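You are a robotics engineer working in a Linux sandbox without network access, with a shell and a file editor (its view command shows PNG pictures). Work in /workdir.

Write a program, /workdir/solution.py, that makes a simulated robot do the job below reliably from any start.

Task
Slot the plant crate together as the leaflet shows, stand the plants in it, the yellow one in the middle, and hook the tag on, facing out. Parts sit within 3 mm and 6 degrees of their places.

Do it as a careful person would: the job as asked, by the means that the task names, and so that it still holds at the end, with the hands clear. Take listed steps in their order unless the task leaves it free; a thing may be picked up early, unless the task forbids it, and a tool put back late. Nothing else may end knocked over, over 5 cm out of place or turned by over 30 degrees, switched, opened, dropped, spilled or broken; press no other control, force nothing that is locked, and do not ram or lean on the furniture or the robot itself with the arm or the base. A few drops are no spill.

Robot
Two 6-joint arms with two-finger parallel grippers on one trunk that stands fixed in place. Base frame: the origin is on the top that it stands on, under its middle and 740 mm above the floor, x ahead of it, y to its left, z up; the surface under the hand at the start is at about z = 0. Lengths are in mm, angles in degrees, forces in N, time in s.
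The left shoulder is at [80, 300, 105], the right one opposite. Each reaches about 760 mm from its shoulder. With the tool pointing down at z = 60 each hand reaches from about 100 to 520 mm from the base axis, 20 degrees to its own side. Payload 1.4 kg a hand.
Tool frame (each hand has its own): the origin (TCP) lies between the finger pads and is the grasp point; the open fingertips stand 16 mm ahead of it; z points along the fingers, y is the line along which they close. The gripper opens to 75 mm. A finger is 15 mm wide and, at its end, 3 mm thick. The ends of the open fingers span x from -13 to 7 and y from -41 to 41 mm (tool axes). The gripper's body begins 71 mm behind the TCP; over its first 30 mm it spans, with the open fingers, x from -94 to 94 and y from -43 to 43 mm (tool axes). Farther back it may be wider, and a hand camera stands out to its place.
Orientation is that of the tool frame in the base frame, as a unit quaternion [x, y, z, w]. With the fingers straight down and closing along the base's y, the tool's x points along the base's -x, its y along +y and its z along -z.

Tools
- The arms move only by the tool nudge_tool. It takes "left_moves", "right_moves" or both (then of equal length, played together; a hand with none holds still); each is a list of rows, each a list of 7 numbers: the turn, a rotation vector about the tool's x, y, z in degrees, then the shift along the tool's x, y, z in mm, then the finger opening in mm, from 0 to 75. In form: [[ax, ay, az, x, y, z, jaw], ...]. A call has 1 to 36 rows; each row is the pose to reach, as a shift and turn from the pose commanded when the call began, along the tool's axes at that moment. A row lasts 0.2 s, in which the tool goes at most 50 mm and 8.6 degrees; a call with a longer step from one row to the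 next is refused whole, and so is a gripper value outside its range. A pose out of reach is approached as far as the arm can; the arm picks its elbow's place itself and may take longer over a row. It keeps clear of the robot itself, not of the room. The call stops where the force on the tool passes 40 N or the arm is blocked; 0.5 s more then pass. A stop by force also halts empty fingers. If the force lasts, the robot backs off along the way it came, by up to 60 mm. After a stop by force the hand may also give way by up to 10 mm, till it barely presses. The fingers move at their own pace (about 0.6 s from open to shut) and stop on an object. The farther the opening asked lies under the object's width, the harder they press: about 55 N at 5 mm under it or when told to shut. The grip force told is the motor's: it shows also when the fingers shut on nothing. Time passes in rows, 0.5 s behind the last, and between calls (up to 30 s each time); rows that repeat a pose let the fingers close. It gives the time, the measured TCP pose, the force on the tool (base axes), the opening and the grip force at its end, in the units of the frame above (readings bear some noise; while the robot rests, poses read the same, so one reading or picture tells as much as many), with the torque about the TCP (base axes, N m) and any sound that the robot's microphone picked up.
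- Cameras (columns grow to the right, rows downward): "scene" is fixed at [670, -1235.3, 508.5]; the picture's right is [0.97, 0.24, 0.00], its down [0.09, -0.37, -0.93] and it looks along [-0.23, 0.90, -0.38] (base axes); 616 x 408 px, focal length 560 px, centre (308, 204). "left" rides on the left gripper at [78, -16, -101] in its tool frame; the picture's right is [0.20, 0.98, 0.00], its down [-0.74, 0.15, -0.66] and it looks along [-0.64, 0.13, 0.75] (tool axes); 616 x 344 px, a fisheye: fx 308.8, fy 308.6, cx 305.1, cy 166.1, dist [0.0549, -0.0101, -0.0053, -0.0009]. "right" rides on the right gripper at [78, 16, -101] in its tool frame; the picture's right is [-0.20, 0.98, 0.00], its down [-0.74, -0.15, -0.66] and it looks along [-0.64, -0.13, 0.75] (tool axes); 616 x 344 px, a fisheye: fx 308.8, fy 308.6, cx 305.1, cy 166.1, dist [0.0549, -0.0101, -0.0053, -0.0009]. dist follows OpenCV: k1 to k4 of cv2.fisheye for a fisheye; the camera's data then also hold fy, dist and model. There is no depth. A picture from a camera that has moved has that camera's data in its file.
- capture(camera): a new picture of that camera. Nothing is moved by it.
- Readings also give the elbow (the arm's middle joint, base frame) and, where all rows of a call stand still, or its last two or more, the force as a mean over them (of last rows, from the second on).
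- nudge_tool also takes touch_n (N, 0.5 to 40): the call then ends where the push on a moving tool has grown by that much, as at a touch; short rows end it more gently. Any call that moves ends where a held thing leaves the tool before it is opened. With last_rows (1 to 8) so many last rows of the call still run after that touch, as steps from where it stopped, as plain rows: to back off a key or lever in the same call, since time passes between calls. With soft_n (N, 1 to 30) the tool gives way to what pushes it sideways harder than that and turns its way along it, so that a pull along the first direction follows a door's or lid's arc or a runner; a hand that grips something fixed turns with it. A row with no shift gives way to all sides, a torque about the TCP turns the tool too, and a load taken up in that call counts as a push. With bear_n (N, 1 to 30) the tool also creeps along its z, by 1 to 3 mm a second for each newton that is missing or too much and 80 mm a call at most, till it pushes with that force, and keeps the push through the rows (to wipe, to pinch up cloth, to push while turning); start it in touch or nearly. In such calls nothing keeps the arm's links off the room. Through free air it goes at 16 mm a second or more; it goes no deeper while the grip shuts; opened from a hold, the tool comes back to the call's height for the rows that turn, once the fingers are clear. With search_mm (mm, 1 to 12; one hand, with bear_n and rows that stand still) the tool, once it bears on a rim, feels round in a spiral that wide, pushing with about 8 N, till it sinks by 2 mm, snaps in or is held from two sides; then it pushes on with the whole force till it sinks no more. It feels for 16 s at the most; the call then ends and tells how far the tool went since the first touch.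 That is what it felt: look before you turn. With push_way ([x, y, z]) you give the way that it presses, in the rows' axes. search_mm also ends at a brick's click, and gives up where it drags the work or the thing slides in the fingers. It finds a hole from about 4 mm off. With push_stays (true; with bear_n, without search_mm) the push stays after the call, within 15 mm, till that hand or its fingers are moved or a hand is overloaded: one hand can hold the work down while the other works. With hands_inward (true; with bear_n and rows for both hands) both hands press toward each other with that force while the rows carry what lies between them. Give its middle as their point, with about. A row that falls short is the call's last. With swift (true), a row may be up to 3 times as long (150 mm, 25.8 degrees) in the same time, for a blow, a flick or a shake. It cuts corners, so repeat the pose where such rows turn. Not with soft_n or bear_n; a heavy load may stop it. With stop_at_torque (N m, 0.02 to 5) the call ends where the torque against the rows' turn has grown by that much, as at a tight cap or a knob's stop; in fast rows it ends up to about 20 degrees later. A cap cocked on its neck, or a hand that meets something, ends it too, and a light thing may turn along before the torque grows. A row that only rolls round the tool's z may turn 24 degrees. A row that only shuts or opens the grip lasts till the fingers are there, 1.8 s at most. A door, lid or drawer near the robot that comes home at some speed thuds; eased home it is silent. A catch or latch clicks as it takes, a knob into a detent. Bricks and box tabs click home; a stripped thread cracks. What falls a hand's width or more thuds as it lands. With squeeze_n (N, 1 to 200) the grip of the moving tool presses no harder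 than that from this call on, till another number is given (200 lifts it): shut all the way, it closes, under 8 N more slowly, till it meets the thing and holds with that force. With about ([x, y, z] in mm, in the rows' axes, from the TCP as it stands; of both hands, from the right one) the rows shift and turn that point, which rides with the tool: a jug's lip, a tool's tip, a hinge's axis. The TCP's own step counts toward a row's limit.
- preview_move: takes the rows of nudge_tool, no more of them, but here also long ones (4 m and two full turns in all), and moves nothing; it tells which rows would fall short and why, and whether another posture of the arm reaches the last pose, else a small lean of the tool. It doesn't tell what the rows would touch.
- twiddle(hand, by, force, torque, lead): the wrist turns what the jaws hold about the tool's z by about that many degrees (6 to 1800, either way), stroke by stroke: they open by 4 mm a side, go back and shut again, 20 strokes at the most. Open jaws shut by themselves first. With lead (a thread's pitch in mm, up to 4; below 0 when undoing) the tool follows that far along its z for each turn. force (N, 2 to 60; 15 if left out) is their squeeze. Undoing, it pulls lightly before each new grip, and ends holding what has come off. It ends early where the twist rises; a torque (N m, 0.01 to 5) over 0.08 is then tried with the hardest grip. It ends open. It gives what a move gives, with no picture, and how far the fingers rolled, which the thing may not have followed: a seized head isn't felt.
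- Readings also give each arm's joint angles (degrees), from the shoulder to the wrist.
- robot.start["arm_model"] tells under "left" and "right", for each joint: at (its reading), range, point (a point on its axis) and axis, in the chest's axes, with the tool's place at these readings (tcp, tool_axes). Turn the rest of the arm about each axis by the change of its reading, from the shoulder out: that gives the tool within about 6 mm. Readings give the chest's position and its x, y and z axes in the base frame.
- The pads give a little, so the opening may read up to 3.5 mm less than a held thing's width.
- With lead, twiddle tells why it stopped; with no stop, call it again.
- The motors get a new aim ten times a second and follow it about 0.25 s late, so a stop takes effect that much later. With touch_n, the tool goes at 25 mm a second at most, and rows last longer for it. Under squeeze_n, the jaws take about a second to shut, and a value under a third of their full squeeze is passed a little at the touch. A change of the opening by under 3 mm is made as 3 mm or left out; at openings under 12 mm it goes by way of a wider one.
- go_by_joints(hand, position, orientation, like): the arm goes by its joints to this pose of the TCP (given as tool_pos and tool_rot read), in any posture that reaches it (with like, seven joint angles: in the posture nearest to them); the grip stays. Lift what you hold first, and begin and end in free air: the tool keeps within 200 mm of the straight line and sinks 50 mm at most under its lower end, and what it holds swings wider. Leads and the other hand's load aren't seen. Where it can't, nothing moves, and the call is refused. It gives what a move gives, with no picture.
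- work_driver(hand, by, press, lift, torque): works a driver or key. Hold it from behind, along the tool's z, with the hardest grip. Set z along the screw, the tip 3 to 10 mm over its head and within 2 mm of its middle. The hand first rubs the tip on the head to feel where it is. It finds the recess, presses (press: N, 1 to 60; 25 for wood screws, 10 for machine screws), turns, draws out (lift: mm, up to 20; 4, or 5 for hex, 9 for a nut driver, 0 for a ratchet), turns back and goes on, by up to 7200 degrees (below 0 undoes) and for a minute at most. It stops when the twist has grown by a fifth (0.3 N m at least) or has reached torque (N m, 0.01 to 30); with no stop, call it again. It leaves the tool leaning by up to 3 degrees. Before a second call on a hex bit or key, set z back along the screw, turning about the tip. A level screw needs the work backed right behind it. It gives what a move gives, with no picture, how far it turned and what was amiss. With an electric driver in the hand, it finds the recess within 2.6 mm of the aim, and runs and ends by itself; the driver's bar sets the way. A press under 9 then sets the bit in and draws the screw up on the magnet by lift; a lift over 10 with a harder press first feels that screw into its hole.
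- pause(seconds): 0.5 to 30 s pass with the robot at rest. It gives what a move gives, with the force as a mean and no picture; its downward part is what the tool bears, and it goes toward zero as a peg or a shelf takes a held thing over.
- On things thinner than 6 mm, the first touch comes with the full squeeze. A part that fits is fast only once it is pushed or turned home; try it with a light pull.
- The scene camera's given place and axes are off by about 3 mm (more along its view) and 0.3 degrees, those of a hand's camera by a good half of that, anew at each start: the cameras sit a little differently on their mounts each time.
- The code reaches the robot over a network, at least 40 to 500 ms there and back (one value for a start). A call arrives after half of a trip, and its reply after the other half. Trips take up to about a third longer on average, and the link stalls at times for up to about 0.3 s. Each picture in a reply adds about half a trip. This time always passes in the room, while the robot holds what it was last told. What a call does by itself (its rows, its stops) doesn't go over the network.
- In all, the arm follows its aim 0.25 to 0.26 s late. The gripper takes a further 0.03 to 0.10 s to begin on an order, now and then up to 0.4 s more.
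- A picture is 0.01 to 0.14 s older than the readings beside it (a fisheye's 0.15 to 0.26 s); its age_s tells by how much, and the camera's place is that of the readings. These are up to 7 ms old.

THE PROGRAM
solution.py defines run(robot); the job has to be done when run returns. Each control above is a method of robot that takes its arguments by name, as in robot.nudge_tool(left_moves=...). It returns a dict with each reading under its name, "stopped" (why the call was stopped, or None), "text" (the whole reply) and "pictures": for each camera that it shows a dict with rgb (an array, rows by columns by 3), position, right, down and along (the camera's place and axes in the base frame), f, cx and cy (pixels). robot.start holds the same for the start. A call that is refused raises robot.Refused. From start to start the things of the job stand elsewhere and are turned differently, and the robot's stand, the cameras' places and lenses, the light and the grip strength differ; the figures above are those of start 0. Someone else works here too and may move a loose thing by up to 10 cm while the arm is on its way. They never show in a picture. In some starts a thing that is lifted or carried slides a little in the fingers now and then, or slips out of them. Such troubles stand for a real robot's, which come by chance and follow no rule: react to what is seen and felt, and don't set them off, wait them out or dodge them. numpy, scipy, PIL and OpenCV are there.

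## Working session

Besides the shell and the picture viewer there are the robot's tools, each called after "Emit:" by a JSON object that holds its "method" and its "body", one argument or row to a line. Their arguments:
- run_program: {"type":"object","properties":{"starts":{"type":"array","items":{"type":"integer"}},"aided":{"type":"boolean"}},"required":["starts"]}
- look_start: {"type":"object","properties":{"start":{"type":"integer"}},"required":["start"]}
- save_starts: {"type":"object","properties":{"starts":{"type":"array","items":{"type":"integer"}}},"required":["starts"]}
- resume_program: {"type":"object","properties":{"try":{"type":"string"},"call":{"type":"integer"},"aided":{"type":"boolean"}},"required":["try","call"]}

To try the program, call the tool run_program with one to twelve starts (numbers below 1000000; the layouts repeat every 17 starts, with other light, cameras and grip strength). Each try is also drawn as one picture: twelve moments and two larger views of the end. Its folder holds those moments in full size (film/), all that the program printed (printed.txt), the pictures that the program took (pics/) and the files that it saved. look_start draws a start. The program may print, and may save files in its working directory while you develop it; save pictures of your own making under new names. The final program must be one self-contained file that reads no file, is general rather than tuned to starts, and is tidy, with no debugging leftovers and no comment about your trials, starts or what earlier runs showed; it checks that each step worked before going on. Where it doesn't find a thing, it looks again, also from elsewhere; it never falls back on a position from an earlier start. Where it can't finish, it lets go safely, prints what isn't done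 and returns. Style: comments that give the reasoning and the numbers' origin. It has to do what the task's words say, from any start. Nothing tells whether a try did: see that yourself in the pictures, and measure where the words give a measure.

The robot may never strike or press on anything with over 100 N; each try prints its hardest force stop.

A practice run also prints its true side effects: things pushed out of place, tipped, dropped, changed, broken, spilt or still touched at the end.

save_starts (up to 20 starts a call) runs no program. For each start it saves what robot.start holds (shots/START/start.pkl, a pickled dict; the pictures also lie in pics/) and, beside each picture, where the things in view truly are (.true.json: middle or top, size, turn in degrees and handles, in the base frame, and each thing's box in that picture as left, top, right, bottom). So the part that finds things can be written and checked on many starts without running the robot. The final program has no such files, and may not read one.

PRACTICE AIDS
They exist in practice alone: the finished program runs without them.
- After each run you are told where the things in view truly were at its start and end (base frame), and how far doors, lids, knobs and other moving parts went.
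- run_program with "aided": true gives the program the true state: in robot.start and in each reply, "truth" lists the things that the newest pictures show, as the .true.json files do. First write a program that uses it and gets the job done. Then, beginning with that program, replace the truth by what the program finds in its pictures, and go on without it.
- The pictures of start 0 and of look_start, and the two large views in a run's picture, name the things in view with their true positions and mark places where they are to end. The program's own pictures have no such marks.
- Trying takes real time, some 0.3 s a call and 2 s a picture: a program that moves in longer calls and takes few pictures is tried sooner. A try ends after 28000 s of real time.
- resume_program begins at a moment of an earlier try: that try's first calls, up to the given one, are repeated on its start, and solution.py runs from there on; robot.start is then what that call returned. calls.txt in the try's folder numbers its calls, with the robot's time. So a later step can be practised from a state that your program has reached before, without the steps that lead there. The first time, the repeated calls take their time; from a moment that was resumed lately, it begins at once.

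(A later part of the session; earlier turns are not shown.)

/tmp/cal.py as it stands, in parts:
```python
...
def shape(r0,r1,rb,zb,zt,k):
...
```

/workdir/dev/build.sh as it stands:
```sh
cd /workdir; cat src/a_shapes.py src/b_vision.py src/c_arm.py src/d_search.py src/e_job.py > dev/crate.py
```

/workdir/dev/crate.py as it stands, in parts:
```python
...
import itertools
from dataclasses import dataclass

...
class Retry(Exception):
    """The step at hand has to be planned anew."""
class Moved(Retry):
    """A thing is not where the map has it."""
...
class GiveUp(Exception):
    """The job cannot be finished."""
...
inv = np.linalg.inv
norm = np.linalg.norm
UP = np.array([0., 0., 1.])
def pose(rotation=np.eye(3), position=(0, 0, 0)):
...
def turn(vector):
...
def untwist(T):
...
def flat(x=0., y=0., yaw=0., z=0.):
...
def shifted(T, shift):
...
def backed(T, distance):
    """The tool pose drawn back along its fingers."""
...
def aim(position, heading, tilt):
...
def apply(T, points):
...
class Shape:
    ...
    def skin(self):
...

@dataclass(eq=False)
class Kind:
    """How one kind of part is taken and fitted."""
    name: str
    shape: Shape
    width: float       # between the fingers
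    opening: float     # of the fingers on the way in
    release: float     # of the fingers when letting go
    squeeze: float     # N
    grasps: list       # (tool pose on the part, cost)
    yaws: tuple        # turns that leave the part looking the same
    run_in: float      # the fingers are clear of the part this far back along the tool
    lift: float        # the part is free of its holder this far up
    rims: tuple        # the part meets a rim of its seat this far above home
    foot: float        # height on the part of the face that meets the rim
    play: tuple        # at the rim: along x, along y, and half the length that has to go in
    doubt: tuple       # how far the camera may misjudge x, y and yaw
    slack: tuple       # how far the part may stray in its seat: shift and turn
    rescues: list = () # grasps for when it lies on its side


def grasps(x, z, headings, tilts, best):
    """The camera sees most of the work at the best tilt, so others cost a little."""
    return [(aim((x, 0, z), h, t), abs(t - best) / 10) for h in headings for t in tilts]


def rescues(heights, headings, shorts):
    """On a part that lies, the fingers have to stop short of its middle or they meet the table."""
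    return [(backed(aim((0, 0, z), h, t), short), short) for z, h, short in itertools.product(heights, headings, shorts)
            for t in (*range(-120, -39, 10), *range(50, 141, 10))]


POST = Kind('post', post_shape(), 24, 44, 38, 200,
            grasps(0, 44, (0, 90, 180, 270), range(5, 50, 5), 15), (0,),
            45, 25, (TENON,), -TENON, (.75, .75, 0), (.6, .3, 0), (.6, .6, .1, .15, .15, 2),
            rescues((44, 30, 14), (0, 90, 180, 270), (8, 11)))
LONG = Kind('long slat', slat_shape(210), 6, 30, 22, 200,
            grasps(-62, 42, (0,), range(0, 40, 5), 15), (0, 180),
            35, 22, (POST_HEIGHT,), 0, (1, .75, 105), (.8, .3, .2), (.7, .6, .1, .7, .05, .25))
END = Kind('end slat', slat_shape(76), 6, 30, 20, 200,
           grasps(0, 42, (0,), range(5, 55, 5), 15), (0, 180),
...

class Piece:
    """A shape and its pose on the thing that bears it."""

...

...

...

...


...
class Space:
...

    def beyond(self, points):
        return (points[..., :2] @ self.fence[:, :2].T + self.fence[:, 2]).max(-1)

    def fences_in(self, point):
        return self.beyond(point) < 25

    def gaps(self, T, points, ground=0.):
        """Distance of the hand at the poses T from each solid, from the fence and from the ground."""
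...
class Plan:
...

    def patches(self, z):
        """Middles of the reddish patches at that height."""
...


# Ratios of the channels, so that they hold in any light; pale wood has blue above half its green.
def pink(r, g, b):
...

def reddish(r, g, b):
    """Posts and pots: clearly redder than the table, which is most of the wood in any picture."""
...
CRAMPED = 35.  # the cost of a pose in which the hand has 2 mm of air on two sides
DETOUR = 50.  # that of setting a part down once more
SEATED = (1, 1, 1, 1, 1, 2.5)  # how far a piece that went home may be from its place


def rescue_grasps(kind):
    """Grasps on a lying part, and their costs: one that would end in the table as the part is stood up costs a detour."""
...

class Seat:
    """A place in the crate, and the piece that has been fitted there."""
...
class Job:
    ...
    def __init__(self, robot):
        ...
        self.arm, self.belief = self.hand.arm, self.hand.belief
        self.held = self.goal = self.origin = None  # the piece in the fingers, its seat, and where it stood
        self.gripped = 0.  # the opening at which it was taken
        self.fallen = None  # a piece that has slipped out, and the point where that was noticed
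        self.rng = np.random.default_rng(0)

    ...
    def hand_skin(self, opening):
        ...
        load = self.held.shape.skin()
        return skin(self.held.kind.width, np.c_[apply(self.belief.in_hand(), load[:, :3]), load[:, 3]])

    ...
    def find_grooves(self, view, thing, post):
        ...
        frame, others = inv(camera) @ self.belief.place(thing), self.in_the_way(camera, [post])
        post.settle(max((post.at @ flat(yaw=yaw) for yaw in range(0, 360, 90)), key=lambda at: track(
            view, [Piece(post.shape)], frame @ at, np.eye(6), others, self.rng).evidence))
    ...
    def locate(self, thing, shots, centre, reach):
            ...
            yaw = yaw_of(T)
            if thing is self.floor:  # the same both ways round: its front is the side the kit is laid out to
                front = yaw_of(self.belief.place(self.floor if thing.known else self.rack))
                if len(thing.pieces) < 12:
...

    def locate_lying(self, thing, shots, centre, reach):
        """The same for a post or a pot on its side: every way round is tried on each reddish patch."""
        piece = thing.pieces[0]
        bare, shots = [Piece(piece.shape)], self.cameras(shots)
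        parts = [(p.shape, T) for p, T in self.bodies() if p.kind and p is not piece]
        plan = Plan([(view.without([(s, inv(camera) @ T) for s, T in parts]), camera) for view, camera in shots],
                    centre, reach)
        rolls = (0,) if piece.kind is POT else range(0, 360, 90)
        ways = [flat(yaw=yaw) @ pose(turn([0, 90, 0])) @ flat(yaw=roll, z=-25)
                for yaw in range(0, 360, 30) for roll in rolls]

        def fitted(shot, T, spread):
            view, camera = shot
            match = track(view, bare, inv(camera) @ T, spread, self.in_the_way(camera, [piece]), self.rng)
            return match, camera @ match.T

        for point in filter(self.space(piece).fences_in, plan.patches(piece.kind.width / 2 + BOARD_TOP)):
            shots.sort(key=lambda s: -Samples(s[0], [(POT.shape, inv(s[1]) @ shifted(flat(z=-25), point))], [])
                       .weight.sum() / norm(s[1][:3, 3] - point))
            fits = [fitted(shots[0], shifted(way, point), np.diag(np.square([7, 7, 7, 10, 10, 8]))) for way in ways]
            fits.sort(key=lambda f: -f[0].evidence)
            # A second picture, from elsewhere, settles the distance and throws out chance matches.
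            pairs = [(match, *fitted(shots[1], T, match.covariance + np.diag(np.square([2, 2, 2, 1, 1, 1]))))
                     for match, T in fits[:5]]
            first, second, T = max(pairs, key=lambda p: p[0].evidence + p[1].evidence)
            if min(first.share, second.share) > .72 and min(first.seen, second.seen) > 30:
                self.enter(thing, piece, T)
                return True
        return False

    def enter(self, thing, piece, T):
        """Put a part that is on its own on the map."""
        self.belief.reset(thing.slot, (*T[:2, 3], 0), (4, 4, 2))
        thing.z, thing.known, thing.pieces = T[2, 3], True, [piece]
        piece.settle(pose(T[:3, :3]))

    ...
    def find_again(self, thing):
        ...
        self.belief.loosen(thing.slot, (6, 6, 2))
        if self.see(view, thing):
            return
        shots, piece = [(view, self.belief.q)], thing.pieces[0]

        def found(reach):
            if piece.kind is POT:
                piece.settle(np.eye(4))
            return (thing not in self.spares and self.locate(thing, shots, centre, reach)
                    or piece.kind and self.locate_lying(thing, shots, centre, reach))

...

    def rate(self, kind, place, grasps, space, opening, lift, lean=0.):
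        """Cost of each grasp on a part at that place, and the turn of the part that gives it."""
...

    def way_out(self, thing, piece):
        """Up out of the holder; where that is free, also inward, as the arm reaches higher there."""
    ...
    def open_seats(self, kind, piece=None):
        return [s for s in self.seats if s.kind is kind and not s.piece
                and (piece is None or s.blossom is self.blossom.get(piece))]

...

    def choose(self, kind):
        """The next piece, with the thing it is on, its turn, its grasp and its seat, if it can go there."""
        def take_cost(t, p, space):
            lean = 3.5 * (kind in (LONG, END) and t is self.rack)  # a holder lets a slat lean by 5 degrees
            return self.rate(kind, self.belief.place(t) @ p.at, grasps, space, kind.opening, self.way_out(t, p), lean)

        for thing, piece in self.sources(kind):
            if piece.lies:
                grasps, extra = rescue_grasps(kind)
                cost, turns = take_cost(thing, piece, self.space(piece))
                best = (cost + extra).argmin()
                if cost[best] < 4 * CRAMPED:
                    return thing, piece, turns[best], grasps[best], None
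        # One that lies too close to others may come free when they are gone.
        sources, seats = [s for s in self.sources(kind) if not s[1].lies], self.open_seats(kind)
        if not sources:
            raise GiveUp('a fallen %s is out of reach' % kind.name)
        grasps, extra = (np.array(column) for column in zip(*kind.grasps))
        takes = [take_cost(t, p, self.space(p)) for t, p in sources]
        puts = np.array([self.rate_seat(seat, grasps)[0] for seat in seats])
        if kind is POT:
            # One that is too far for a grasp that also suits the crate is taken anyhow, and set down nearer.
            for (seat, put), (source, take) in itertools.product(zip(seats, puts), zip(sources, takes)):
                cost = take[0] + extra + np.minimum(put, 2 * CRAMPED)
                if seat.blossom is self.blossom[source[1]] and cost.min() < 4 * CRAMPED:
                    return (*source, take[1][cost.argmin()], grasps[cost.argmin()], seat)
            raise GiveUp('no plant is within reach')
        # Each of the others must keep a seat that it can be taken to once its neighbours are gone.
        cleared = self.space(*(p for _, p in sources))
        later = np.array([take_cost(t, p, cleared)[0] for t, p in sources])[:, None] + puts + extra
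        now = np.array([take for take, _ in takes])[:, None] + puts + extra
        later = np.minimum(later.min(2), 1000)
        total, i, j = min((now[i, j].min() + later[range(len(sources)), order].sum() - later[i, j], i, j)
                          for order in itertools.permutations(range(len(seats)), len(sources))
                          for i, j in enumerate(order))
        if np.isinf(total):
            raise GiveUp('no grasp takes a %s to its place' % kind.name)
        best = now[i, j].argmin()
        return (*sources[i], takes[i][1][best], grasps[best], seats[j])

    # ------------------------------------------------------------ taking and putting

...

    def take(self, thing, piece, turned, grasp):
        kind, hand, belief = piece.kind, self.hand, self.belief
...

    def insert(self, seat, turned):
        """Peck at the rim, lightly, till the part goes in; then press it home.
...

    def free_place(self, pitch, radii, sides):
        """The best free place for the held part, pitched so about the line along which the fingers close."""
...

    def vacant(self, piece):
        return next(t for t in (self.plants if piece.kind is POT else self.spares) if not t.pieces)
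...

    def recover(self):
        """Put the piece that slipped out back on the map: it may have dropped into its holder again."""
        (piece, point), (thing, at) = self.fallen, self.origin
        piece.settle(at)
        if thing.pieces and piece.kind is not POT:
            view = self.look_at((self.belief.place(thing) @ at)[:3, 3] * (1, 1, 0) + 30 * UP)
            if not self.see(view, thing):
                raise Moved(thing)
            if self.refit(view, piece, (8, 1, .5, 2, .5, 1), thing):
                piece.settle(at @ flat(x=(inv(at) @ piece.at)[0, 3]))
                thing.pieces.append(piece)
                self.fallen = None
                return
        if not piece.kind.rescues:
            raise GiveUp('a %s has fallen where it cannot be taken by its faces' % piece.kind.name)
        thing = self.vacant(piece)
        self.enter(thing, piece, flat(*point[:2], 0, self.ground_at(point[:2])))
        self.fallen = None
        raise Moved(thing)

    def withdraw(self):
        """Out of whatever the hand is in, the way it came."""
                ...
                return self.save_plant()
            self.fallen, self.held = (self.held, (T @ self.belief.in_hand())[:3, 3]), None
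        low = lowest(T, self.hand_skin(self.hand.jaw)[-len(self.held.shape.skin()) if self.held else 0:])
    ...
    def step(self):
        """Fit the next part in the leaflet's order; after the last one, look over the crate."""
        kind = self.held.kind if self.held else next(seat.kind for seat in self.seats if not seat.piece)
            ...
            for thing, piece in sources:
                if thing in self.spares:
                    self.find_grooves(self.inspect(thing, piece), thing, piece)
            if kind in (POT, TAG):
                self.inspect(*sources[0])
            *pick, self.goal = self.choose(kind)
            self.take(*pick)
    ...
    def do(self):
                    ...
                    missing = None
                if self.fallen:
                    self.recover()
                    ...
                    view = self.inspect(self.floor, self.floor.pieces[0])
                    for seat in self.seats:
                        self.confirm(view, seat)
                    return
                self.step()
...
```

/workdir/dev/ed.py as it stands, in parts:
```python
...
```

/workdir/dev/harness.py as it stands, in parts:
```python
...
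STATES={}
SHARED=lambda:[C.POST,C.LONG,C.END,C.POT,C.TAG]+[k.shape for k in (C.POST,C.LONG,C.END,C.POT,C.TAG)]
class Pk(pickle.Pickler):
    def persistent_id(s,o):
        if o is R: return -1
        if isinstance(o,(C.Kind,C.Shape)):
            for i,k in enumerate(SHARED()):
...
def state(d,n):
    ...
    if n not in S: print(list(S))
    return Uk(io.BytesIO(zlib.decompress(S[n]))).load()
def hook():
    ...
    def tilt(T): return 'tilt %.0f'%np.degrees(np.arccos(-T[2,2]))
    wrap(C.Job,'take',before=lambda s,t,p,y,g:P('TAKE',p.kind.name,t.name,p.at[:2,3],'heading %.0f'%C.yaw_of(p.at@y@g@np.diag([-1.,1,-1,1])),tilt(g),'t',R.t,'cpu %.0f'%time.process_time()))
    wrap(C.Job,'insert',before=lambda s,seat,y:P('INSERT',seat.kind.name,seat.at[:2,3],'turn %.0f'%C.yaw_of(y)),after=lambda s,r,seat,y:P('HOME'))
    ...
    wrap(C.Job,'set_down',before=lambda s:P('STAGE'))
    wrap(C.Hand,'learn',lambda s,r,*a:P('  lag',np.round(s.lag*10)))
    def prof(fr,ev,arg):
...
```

```bash
cd /workdir && cp -r src dev/src_033 && python - <<'E'
import sys; sys.path.insert(0,'dev')
from ed import *
sub('a_shapes','from dataclasses import dataclass','from dataclasses import dataclass, replace')
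cut('a_shapes','@dataclass(eq=False)\nclass Kind:','class Piece:','''@dataclass(eq=False)
class Grip:
    """One way of holding a part."""
    width: float    # between the fingers
    opening: float  # of the fingers on the way in
    release: float  # of the fingers when letting go
    squeeze: float  # N
    run_in: float   # the fingers are clear of the part this far back along the tool
    turns: list     # that leave the part looking the same
    choices: list   # (tool pose on the part, cost)

    def __post_init__(self):
        self.grasps, self.costs = (np.array(column) for column in zip(*self.choices))


@dataclass(eq=False)
class Kind:
    """How one kind of part is taken and fitted."""
    name: str
    shape: Shape
    grip: Grip
    lift: float   # the part is free of its holder this far up
    rims: tuple   # the part meets a rim of its seat this far above home
    foot: float   # height on the part of the face that meets the rim
    play: tuple   # at the rim: along x, along y, and half the length that has to go in
    doubt: tuple  # how far the camera may misjudge x, y and yaw
    slack: tuple  # how far the part may stray in its seat: shift and turn


def choices(x, z, headings, tilts, best, extra=0):
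    """The camera sees most of the work at the best tilt, so others cost a little."""
    return [(aim((x, 0, z), h, t), extra + abs(t - best) / 10) for h in headings for t in tilts]


def yaws(step):
    return [flat(yaw=yaw) for yaw in range(0, 360, step)]


POST = Kind('post', post_shape(),
            Grip(24, 44, 38, 200, 45, yaws(360), choices(0, 44, (0, 90, 180, 270), range(5, 50, 5), 15)),
            25, (TENON,), -TENON, (.75, .75, 0), (.6, .3, 0), (.6, .6, .1, .15, .15, 2))
LONG = Kind('long slat', slat_shape(210),
            Grip(6, 30, 22, 200, 35, yaws(180), choices(-62, 42, (0,), range(0, 40, 5), 15)),
            22, (POST_HEIGHT,), 0, (1, .75, 105), (.8, .3, .2), (.7, .6, .1, .7, .05, .25))
END = Kind('end slat', slat_shape(76),
           Grip(6, 30, 20, 200, 40, yaws(180), choices(0, 42, (0,), range(5, 55, 5), 15)
                + choices(0, 50, (0,), range(0, 25, 5), 15, extra=30)),  # shallow, for where it lies on a post
           25, (POST_HEIGHT,), 0, (1, .75, 38), (.8, .3, .3), (.7, .6, .1, .7, .1, .6))
# A plant is taken by the band under its rim, and gently; the farthest ones need the fingertips.
POT = Kind('plant', pot_shape(),
           Grip(53, 75, 62, 10, 70, yaws(15),
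                [(backed(aim((-3, 0, 55 - t / 9), 0, t), short), abs(t - 20) / 10 + short)
                 for short in (0, 6) for t in (*range(10, 50, 5), *range(50, 66, 3))]),
           25, (12,), 0, (2.5, 2.5, 0), (1, 1, 0), (1.5, 1.5, .3, .7, .7, .01))
# The tag is held by the fingertips, as one of them has to pass between the slat and the flowers.
TAG = Kind('tag', tag_shape(),
           Grip(14, 34, 20, 15, 35, yaws(360),
                [(backed(T, 8) @ flat(x=x), cost + x / 2) for x in (0, 5)
                 for T, cost in choices(0, 0, (0, 180), np.arange(20, 56, 2.5), 25)]),
           42, (31, 12), -12, (2, 1, 12), (.5, .5, .5), (1.5, .7, .2, 1.5, .3, 1.5))


''')
cut('d_search','    def patches(self, z):','# Ratios of the channels','''    def patches(self, colour, size):
        """Likely places of a patch of that colour, length and width, about as high as a part that lies."""
        layer = self.colour(BOARD_TOP + 10, colour)
        ticks = np.arange(-32, 33) * self.STEP
        window = np.stack(np.meshgrid(ticks, ticks, [0.], indexing='ij'), -1)[:, :, 0]
        scores = []
        for yaw in range(0, 180, 6):
            out = (np.abs(apply(flat(yaw=-yaw), window)[..., :2]) - np.divide(size, 2)).max(-1)
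            inside, border = out < 0, (out >= 0) & (out < 10)
            scores.append(cv2.filter2D(layer, -1, inside / inside.sum() - .5 * border / border.sum()))
        best, turns = np.max(scores, 0), 6 * np.argmax(scores, 0)
        return [flat(*self.grid[cell][:2], turns[cell]) for cell in self.peaks(best, 4) if best[cell] > .25]


''')
sub('d_search','''def reddish(r, g, b):''','''def green(r, g, b):
    return (g > 1.1 * r) & (g > 1.1 * b)


def reddish(r, g, b):''')
s=open('src/d_search.py').read()
s+='''

# ---------------------------------------------------------------- parts that have fallen over

DETOUR = 50.  # the cost of setting a part down once more
MIDDLE = flat(z=25)  # of a post, a slat or a pot
LAID = pose(turn([90, 0, 0])) @ inv(MIDDLE)  # a slat on its face, about its middle; its upper edge is at -y
TOPPLED = pose(turn([0, 90, 0])) @ inv(MIDDLE)  # a post or a pot on its side


@dataclass
class Fallen:
    """How a part that lies is found and taken."""
    colour: callable
    patch: tuple     # its length and width from above
    attitudes: list  # that it may have on a patch that runs along x
    grip: Grip


def by_sides(kind, heights, headings, shorts):
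    """The usual grip, but the fingers stop short of the part's axis, or they would meet the table."""
    options = []
    for z, heading, short in itertools.product(heights, headings, shorts):
        for tilt in (*range(-120, -39, 10), *range(50, 141, 10)):
            T = backed(aim((0, 0, z), heading, tilt), short)
            sunk = kind.foot + 8 - lowest(T, skin(kind.grip.width))  # into the table, were the part stood up
            options.append((T, short + (DETOUR + sunk / 5) * (sunk > 0)))
    return replace(kind.grip, choices=options)


def fallen_slat(length):
    """It may lean on something.  It is taken across its width, with the fingertips just off what it lies on."""
    attitudes = [yaw @ pose(turn([roll, 0, 0])) @ inv(MIDDLE) for yaw in yaws(180) for roll in (0, 30, 55, 75, 90)]
    turns = [MIDDLE @ pose(turn([0, flip, 0])) @ inv(MIDDLE) @ yaw for flip in (0, 180) for yaw in yaws(180)]
    options = [(inv(LAID) @ backed(aim((x, 0, z + abs(tilt) / 11), 0, tilt), 16), abs(x) / 4 + abs(tilt) + 15 * (z + 2.5))
               for x in np.linspace(-.3, .3, 5) * length for z in (-2.5, -1) for tilt in range(-20, 21, 10)]
    return Fallen(green, (length, SLAT_HEIGHT), attitudes, Grip(SLAT_HEIGHT, 62, 62, 200, 25, turns, options))


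FALLEN = {POST: Fallen(reddish, (66, 24), [yaw @ TOPPLED @ roll for yaw in yaws(180) for roll in yaws(90)],
                       by_sides(POST, (44, 30, 14), (0, 90, 180, 270), (8, 11))),
          POT: Fallen(reddish, (50, 46), [yaw @ TOPPLED for yaw in yaws(30)], by_sides(POT, (45,), (0,), (3, 8))),
          LONG: fallen_slat(210), END: fallen_slat(76)}
'''
open('src/d_search.py','w').write(s)
J='e_job'
cut(J,'def rescue_grasps(kind):','class Seat:','')
sub(J,"DETOUR = 50.  # that of setting a part down once more\n","")
cut(J,"        self.held = self.goal = self.origin = None","        self.rng = np",'''        self.held = self.grip = self.goal = None  # the piece in the fingers, how it is held, and its seat
        self.gripped = 0.  # the opening at which it was taken
        self.origin = None  # the thing that it stood on, and its place there
        self.lost = None  # a piece that has fallen, the point where that was noticed, and its origin
''')
sub(J,"skin(self.held.kind.width, np.c_","skin(self.grip.width, np.c_")
cut(J,'    def locate_lying(','    def enter(','''    def locate_lying(self, thing, shots, centre, reach):
        """The same for a part that has fallen over: every way of lying is tried on each patch of its colour."""
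        piece = thing.pieces[0]
        fallen, bare, shots = FALLEN[piece.kind], [Piece(piece.shape)], self.cameras(shots)
        parts = [(p.shape, T) for p, T in self.bodies() if p.kind and p is not piece]
        plan = Plan([(view.without([(s, inv(camera) @ T) for s, T in parts]), camera) for view, camera in shots],
                    centre, reach)
        ways = [shifted(way, (BOARD_TOP - lowest(way, piece.shape.skin())) * UP) for way in fallen.attitudes]

        def clearness(shot, T):
            view, camera = shot
            samples = Samples(view, [(piece.shape, inv(camera) @ T)], self.in_the_way(camera, [piece]))
            return samples.weight.sum() / norm((camera - T)[:3, 3])

        def fitted(shot, T, spread):
            view, camera = shot
            match = track(view, bare, inv(camera) @ T, spread, self.in_the_way(camera, [piece]), self.rng)
            return match, camera @ match.T

        for patch in plan.patches(fallen.colour, fallen.patch):
            if self.space(piece).beyond(patch[:3, 3]) > 25:  # the leaflet shows such parts too
                continue
            shots.sort(key=lambda shot: -clearness(shot, patch @ ways[-1]))
            fits = [fitted(shots[0], patch @ way, np.diag(np.square([7, 7, 7, 9, 9, 8]))) for way in ways]
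            fits.sort(key=lambda f: -f[0].evidence)
            # A second picture, from elsewhere, settles the distance and throws out chance matches.
            pairs = [(match, *fitted(shots[1], T, match.covariance + np.diag(np.square([2, 2, 2, 1, 1, 1]))))
                     for match, T in fits[:5]]
            first, second, T = max(pairs, key=lambda p: p[0].evidence + p[1].evidence)
            if min(first.share, second.share) > .72 and min(first.seen, second.seen) > 30:
                self.enter(thing, piece, T)
                return True
        return False

''')
sub('c_arm','''    def fences_in(self, point):
        return self.beyond(point) < 25

''','')
sub('c_arm','''    def beyond(self, points):
''','''    def beyond(self, points):
        """How far the points lie outside the fence."""
''')
sub(J,'''        if self.see(view, thing):
            return
        shots, piece''','''        if self.see(view, thing):
            return
        if thing is self.floor and self.match(view, thing.pieces[:1], lambda x: self.belief.place(thing, x), 60, [[]]):
            for piece in thing.pieces[1:]:  # the floor has stayed, so something on it may not have
                self.confirm(view, piece)
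        shots, piece''')
sub(J,"or piece.kind and self.locate_lying","or piece.kind in FALLEN and self.locate_lying")
cut(J,'    def rate(self, kind','    def way_out(','''    def rate(self, grip, place, grasps, space, opening, lift, lean=0.):
        """Cost of each grasp on a part at that place, and the turn of the part that gives it."""
        rolls = np.unique([-lean, 0, lean])
        turns = np.array([T @ pose(turn([roll, 0, 0])) for T in grip.turns for roll in rolls])
        T = place @ turns[:, None] @ grasps
        cost = (space.cost(T, skin(opening)) + .5 * space.cost(backed(T, grip.run_in), skin(opening))
                + .5 * space.cost(shifted(T, lift), skin(grip.width)) + np.tile(abs(rolls), len(grip.turns))[:, None])
        return cost.min(0), turns[cost.argmin(0)]

    def rate_seat(self, seat, grasps):
        grip = seat.kind.grip
        return self.rate(grip, self.belief.place(self.floor) @ seat.home(), grasps, self.space(),
                         grip.release, (seat.hover + 16) * UP)

    def rate_take(self, thing, piece, grip, space):
        lean = 3.5 * (piece.kind in (LONG, END) and thing is self.rack)  # a holder lets a slat lean by 5 degrees
        cost, turns = self.rate(grip, self.belief.place(thing) @ piece.at, grip.grasps, space, grip.opening,
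                                self.way_out(thing, piece), lean)
        return cost + grip.costs, turns

''')
sub(J,'''        if thing is self.floor:
            return (kind.rims''','''        if thing is self.floor and not piece.lies:
            return (kind.rims''')
sub(J,'''        return [s for s in self.seats if s.kind is kind and not s.piece
''','''        return [s for s in self.seats if s.kind is kind and not s.piece and all(a.piece for a in s.after)
''')
cut(J,'    def choose(self, kind):','    # ------------------------------------------------------------ taking and putting','''    def choose(self, kind):
        """The next piece, with the thing it is on, its grip, its turn, its grasp and its seat, if it can go there."""
        grip, sources, takes = kind.grip, [], []
        for thing, piece in self.sources(kind):
            take = self.rate_take(thing, piece, grip, self.space(piece))
            if not piece.lies or take[0].min() < HOPELESS:
                sources.append((thing, piece))
                takes.append(take)
                continue
            rescue = FALLEN[kind].grip
            cost, turns = self.rate_take(thing, piece, rescue, self.space(piece))
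            if cost.min() < HOPELESS:  # else it may come free when its neighbours are gone
                return thing, piece, rescue, turns[cost.argmin()], rescue.grasps[cost.argmin()], None
        if not sources:
            raise GiveUp('a fallen %s is out of reach' % kind.name)
        seats = self.open_seats(kind)
        puts = np.array([self.rate_seat(seat, grip.grasps)[0] for seat in seats])
        if kind is POT:
            # One that is too far for a grasp that also suits the crate is taken anyhow, and set down nearer.
            for (seat, put), (source, take) in itertools.product(zip(seats, puts), zip(sources, takes)):
                cost = take[0] + np.minimum(put, 2 * CRAMPED)
                if seat.blossom is self.blossom[source[1]] and cost.min() < HOPELESS:
                    return (*source, grip, take[1][cost.argmin()], grip.grasps[cost.argmin()], seat)
            raise GiveUp('no plant is within reach')
        # Each of the others must keep a seat that it can be taken to once its neighbours are gone.
        # One that is out of its holder goes first, as it is easily knocked over.
        cleared = self.space(*(p for _, p in sources))
        later = np.array([self.rate_take(t, p, grip, cleared)[0] for t, p in sources])[:, None] + puts
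        now = np.array([take - HOPELESS * (t is not self.rack) for (t, _), (take, _) in zip(sources, takes)])[:, None] + puts
        later = np.minimum(later.min(2), 1000)
        total, i, j = min((now[i, j].min() + later[range(len(sources)), order].sum() - later[i, j], i, j)
                          for order in itertools.permutations(range(len(seats)), len(sources))
                          for i, j in enumerate(order))
        if np.isinf(total):
            raise GiveUp('no grasp takes a %s to its place' % kind.name)
        best = now[i, j].argmin()
        return (*sources[i], grip, takes[i][1][best], grip.grasps[best], seats[j])

''')
sub(J,"SEATED = (","HOPELESS = 4 * CRAMPED\nSEATED = (")
cut(J,'    def take(self, thing','    def insert(self','''    def take(self, thing, piece, grip, turned, grasp):
        kind, hand, belief = piece.kind, self.hand, self.belief

        def target():
            return belief.place(thing) @ piece.at @ turned @ grasp

        self.travel(backed(target(), grip.run_in), grip.opening)
        if kind in (POT, TAG):  # small and far away: from cruising height the camera would see little of them
            self.move(backed(target(), grip.run_in))
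        before = target()
        self.observe(thing)
        if norm((target() - before)[:3, 3]) > 30:
            raise Retry('the %s is not where it seemed' % thing.name)
        lift = self.way_out(thing, piece)
        self.move(backed(target(), grip.run_in))
        hand.straight(target(), 5)
        self.observe(thing)
        if norm((target() - belief.tool())[:3, 3]) > 12:
            hand.balk(target(), 'the hand is not at the %s' % kind.name)
        # Shutting shakes the joints free of their friction, and the arm then settles on its command.
        hand.straight(target())
        hand.set_jaw(0, squeeze_n=grip.squeeze)
        hand.set_jaw(0)
        if abs(hand.width - grip.width + 1) > 3.5:  # the pads give by about a millimetre
            hand.set_jaw(grip.opening)
            hand.slide(-grip.run_in * belief.tool()[:3, 2])
            raise Retry('the fingers did not close on the %s' % kind.name)
        # The pads square the part up; along them it sits as far off as the hand was.
        miss = untwist(inv(target()) @ belief.tool())
        belief.grasp, self.held, self.grip, self.gripped = inv(grasp), piece, grip, hand.width
        belief.reset(Belief.GRIP, (-miss[0], 0, -miss[2], 0, -miss[4], 0), (1.5, .15, 1.5, .25, 1, .25))
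        self.origin = thing, piece.rest
        thing.pieces.remove(piece)
        piece.settle(np.eye(4))
        belief.loosen(thing.slot, (2, 2, .5))
        hand.slide(lift)
        self.look()

    def let_go(self):
        """Open and draw back; the held part has to be on the map by now."""
        self.held = None
        self.hand.relax()
        self.hand.set_jaw(self.grip.release, squeeze_n=200)
        self.hand.slide(-self.grip.run_in * self.belief.tool()[:3, 2])

    def put(self):
        piece, kind = self.held, self.held.kind
        seats = self.open_seats(kind, piece)
        if not seats or not self.goal and kind not in (LONG, END):
            return self.set_down()
        self.inspect(self.floor, self.floor.pieces[0])
        if not self.goal:
            return self.perch()
        grasp = inv(self.belief.in_hand())[None]
        seat, cost, turns = min(((seat, *self.rate_seat(seat, grasp)) for seat in seats),
                                key=lambda r: r[1][0] - 20 * (r[0] is self.goal))
        if kind is POT and cost[0] > CRAMPED and (grasp[0, 2, 2] > -.8 or np.isinf(cost[0])):
            return self.set_down()
        if np.isinf(cost[0]):
            raise GiveUp('the %s cannot be brought to its place' % kind.name)
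        height = self.insert(seat, turns[0])
        seat.piece = piece
        piece.settle(seat.home() @ turns[0])
        self.floor.pieces.append(piece)
        self.let_go()
        if not self.refit(self.observe(self.floor), piece, SEATED) or height > 2.5:
            self.confirm(self.inspect(self.floor, piece), piece, height > 2.5 and kind is not POT)

    def confirm(self, view, piece, doubtful=False):
        """A piece of the crate that is seen out of its place has to be taken again."""
        if not doubtful and self.refit(view, piece, SEATED) is not False:
            return
        found = self.refit(view, piece, (3, 3, 15, 4, 4, 6))
        error = untwist(inv(piece.rest) @ piece.at)
        if found and norm(error[:3]) < 3 and norm(error[3:]) < 6:  # the task's tolerances
            return
        for seat in self.seats:
            if seat.piece is piece:
                seat.piece = None
        piece.settle(piece.at)
        if not found:
            self.floor.pieces.remove(piece)
            self.lost = piece, (self.belief.place(self.floor) @ piece.at)[:3, 3], (self.floor, piece.at)
        raise Retry('a %s is not in its place' % piece.kind.name)

''')
cut(J,'    def free_place(self','    def vacant(self','''    def free_place(self, attitude, radii, sides):
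        """The best free place for the held part in that attitude, turned by one of sides from the arm's bearing."""
        kind, grip, space, grasp = self.held.kind, self.grip, self.space(), inv(self.belief.in_hand())
        # The table is only sure to be there between the arm's base and the kit.
        right = min(map(self.arm.bearing, apply(self.belief.place(self.tray), self.tray.pieces[0].shape.points)))
        best = HOPELESS, None
        for bearing, radius, side in itertools.product(np.arange(right - 8, 20, 8), radii, sides):
            place = self.spot(flat(*self.arm.around(bearing, radius, 0)[:2], bearing + side) @ attitude, space, 22)
            if place is None:
                continue
            cost, turns = self.rate(grip, place, grasp[None], space, grip.opening, 30 * UP)
            cost = cost[0] + norm(place[:3, 3] - self.belief.tool()[:3, 3]) / 50
            if attitude[2, 2] < .7 and cost < best[0]:
                again = FALLEN[kind].grip
                cost += self.rate(again, place, again.grasps[again.costs < DETOUR], space, again.opening, 30 * UP)[0].min()
            if cost < best[0]:
                best = cost, place @ turns[0]
        return best[1]

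    def set_down(self):
        """Stand the held part on a free spot, where it can be taken again from above.

        If it is held too flat for that, lay it crosswise near the base: there the wrist leans far both ways.
        """
        kind, belief, grasp = self.held.kind, self.belief, inv(self.belief.in_hand())
        upright = flat(yaw=np.degrees(np.arctan2(grasp[0, 1], grasp[1, 1])))  # the fingers close along y
        options = [(upright, range(330, 500, 30), (0,)), (upright, (240, 280, 320), (-90, 90))]
        if kind in FALLEN:
            lying = LAID if kind in (LONG, END) else pose(turn([0, -90 * np.sign(grasp[2, 0]), 0])) @ upright
            options.append((lying, (240, 280, 320, 360), (-90, -60, 60, 90)))
        for option in options:
            place = self.free_place(*option)
            if place is not None:
                break
        else:
            raise GiveUp('there is no room to set the %s down' % kind.name)
        self.travel(shifted(place, 25 * UP) @ grasp)
        self.see(self.look(), self.tray)
        self.approach(shifted(place, -5 * UP) @ inv(belief.in_hand()), 30 * UP)
        self.release(place)

    def perch(self):
        """Lay a slat that is held by its edges on top of a post: there the fingers can get under it."""
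        belief, piece, faces = self.belief, self.held, self.held.kind.grip
        floor, space, grasp = belief.place(self.floor), self.space(), inv(belief.in_hand())[None]
        onward = np.min([self.rate_seat(seat, faces.grasps)[0] for seat in self.open_seats(piece.kind)], 0)
        options = []
        for post, yaw in itertools.product(self.floor.of(POST), yaws(15)):
            at = post.at @ yaw @ flat(y=-6, z=POST_HEIGHT + 3) @ LAID  # its middle stays 6 mm inside the post's top
            cost, turns = self.rate(self.grip, floor @ at, grasp, space, self.grip.release, 30 * UP)
            again = self.rate(faces, floor @ at, faces.grasps, space, faces.opening, 25 * UP)[0]
            options.append((cost[0] + (again + faces.costs + onward).min(), at, turns[0]))
        cost, at, turned = min(options, key=lambda option: option[0])
        if cost > HOPELESS:
            raise GiveUp('there is no room to take the %s by its faces' % piece.kind.name)

        def tool_for(height):
            return shifted(belief.place(self.floor) @ at @ turned, height * UP) @ inv(belief.in_hand())

        self.travel(tool_for(25))
        self.observe(self.floor)
        self.approach(tool_for(5), 20 * UP)
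        self.observe(self.floor)
        self.hand.learn(belief.tool())
        self.approach(tool_for(-3), 20 * UP)
        piece.settle(at)
        self.floor.pieces.append(piece)
        self.let_go()
        self.confirm(self.inspect(self.floor, piece), piece)
        piece.settle(piece.at)

''')
cut(J,'    def recover(self):','    def withdraw(self):','''    def recover(self):
        """Put the lost piece back on the map: it may have dropped into its holder again."""
        piece, point, (thing, at) = self.lost
        piece.settle(at)
        if thing.pieces and piece.kind is not POT:
            view = self.look_at((self.belief.place(thing) @ at)[:3, 3] * (1, 1, 0) + 30 * UP)
            if not self.see(view, thing):
                raise Moved(thing)
            if self.refit(view, piece, (8, 1, .5, 2, .5, 1), thing):
                piece.settle(at @ flat(x=(inv(at) @ piece.at)[0, 3]))
                thing.pieces.append(piece)
                self.lost = None
                return
        if piece.kind not in FALLEN:
            raise GiveUp('the %s has fallen where it cannot be taken by its hook' % piece.kind.name)
        thing, self.lost = self.vacant(piece), None
        self.enter(thing, piece, flat(*point[:2], 0, self.ground_at(point[:2])))
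        raise Moved(thing)

''')
sub(J,"self.fallen, self.held = (self.held, (T @ self.belief.in_hand())[:3, 3]), None","self.lost, self.held = (self.held, (T @ self.belief.in_hand())[:3, 3], self.origin), None")
sub(J,'''                if thing in self.spares:
                    self.find_grooves(self.inspect(thing, piece), thing, piece)
''','''                if thing in self.spares:
                    view = self.inspect(thing, piece)
                    if kind is POST:
                        self.find_grooves(view, thing, piece)
''')
sub(J,'''"""Fit the next part in the leaflet's order; after the last one, look over the crate."""''','''"""Fit the next part in the leaflet's order."""''')
sub(J,"if self.fallen:","if self.lost:")
sub(J,'''                    for seat in self.seats:
                        self.confirm(view, seat)
''','''                    for seat in self.seats:
                        self.confirm(view, seat.piece)
''')
sub(J,"(post.at @ flat(yaw=yaw) for yaw in range(0, 360, 90))","(post.at @ yaw for yaw in yaws(90))")
# harness
s=open('dev/harness.py').read()
s=s.replace("for k in (C.POST,C.LONG,C.END,C.POT,C.TAG)]\n","for k in (C.POST,C.LONG,C.END,C.POT,C.TAG)]+[k.grip for k in (C.POST,C.LONG,C.END,C.POT,C.TAG)]+[f.grip for f in C.FALLEN.values()]\n").replace("(C.Kind,C.Shape)","(C.Kind,C.Shape,C.Grip)")
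s=s.replace("before=lambda s,t,p,y,g:P('TAKE'","before=lambda s,t,p,gr,y,g:P('TAKE'")
s=s.replace("    return Uk(io.BytesIO(zlib.decompress(S[n]))).load()","    J=Uk(io.BytesIO(zlib.decompress(S[n]))).load()\n    if not hasattr(J,'lost'): J.lost=J.fallen and (*J.fallen,J.origin); J.grip=J.held and J.held.kind.grip\n    return J")
s=s.replace("    wrap(C.Hand,'learn'","    wrap(C.Job,'perch',before=lambda s:P('PERCH'))\n    wrap(C.Job,'locate_lying',lambda s,r,t,*a:P('locate_lying',r,s.belief.x[t.slot],t.z,C.untwist(t.pieces[0].at)))\n    wrap(C.Hand,'learn'")
open('dev/harness.py','w').write(s)
E
sh dev/build.sh; python -m pyflakes dev/crate.py 2>/dev/null; cat > /tmp/t3.py <<'E'
import sys; sys.path.insert(0,'/workdir/dev')
import harness as H, crate as C, numpy as np, pickle,time
L=H.load('028_start10'); H.R=H.Play(L)
for d in '028_start41','028_start46':
  for k in list(pickle.load(open('runs/%s/states.pkl'%d,'rb')))[:-1]:
    J=H.state(d,k)
    if J.held: continue
    kind=next(s.kind for s in J.seats if not s.piece); t,p,gr,y,g,s=J.choose(kind)
    print(k,kind.name,p.at[:2,3].round(),'tilt %.0f'%np.degrees(np.arccos(-g[2,2])),g[2,3].round(),end=' | ')
  print()
E
python /tmp/t3.py; grep TAKE runs/028_start41/detail.txt | cut -c1-80
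```

```text
38 post [ -78. -110.] tilt 30 44.0 | 69 post [ -26. -110.] tilt 20 44.0 | 105 post [  26. -110.] tilt 15 44.0 | 139 post [  78. -110.] tilt 15 44.0 | 170 long slat [ 0. 60.] tilt 15 42.0 | 203 long slat [  0. 120.] tilt 25 42.0 | 232 end slat [ 58. -20.] tilt 15 42.0 | 262 end slat [-58. -20.] tilt 30 42.0 | 299 plant [0. 0.] tilt 35 51.0 | 329 plant [0. 0.] tilt 53 53.0 | 352 plant [0. 0.] tilt 20 53.0 | 382 plant [0. 0.] tilt 59 52.0 | 415 tag [   0. -100.] tilt 40 6.0 | 
38 post [  78. -110.] tilt 5 44.0 | 67 post [  78. -110.] tilt 10 44.0 | 94 post [ -78. -110.] tilt 15 44.0 | 123 post [ -79. -110.] tilt 15 44.0 | 154 long slat [-0. 60.] tilt 25 42.0 | 183 long slat [  0. 120.] tilt 15 42.0 | 211 end slat [ 58. -20.] tilt 20 42.0 | 241 end slat [-58. -20.] tilt 15 42.0 | 273 plant [0. 0.] tilt 30 52.0 | 305 plant [0. 0.] tilt 50 49.0 | 335 plant [0. 0.] tilt 56 52.0 | 366 tag [   0. -100.] tilt 35 4.0 | 
[38] TAKE post timber board [ -78. -110.] heading 180 tilt 30 t 44.1 cpu 58
[69] TAKE post timber board [ -25.8 -110.1] heading 180 tilt 20 t 138.4 cpu 64
[105] TAKE post timber board [  26.2 -110.1] heading -0 tilt 15 t 212.8 cpu 68
[139] TAKE post timber board [  78.4 -110. ] heading -1 tilt 15 t 278.4 cpu 74
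[170] TAKE long slat timber board [ 0.  60.2] heading 180 tilt 15 t 336.3 cpu 78
[203] TAKE long slat timber board [  0.2 120.3] heading -178 tilt 25 t 405.9 cpu
[232] TAKE end slat timber board [ 58.5 -20.1] heading -0 tilt 15 t 464.6 cpu 94
[262] TAKE end slat timber board [-58.1 -20.1] heading 180 tilt 30 t 531.5 cpu 1
[299] TAKE plant pink plant [0. 0.] heading 0 tilt 35 t 616.8 cpu 134
[329] TAKE plant other pink plant [0. 0.] heading 15 tilt 53 t 681.0 cpu 144
[352] TAKE plant pink plant [0. 0.] heading -14 tilt 20 t 736.7 cpu 157
[382] TAKE plant yellow plant [0. 0.] heading -15 tilt 59 t 797.9 cpu 165
[415] TAKE tag plant board [   0.4 -100.2] heading -1 tilt 40 t 869.0 cpu 176
```

```bash
cd /workdir && ls && ls dev runs | head -120 && wc -l src/*.py && cat solution.py
```

```text
dev
pics
runs
shots
solution.py
src
start0
v
dev:
__pycache__
ba.py
build.sh
cam.py
check.py
cmp.py
crate.py
crate_014.py
crate_015.py
crate_019.py
crate_024.py
detours.py
ed.py
fallback_020.py
feas.py
feas2.py
feas3.py
forces.py
harness.py
inject.json
inject.py
kin.py
lib0.py
mont.py
mot.py
ov.py
pics.py
rawpics.py
reper.py
selfcol.py
show.py
shut.py
slips.py
src_024
src_033
stats.py
still.py
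t1.py
t2.py
t3.py
t4.py
vis.py
why.py
wrapper.py
wrapper_inject.py

runs:
002_start1
003_start0
004_start0
005_start0
006_start0
007_start0
008_start0
008_start3
008_start7
009_start0
010_start0
011_start0
011_start1
011_start2
011_start7
012_start0
012_start1
012_start2
012_start7
013_start15
013_start3
014_start13
014_start15
014_start3
014_start5
015_start10
015_start4
015_start5
015_start6
015_start8
015_start9
016_start0
017_start10
017_start11
017_start12
017_start14
017_start16
017_start17
017_start18
017_start19
017_start24
017_start26
018_start10
018_start16
018_start20
018_start21
018_start22
018_start23
018_start25
018_start27
018_start30
018_start32
018_start35
018_start36
019_start10
020_start20
020_start21
020_start22
020_start23
021_start22
021_start25
021_start27
021_start28
021_start29
021_start30
021_start31
021_start32
022_start22
023_start22
024_start10
024_start33
024_start34
  383 src/a_shapes.py
  263 src/b_vision.py
  363 src/c_arm.py
  191 src/d_search.py
  801 src/e_job.py
 2001 total
import sys; sys.path.insert(0,'/workdir/dev')
from inject import run
```

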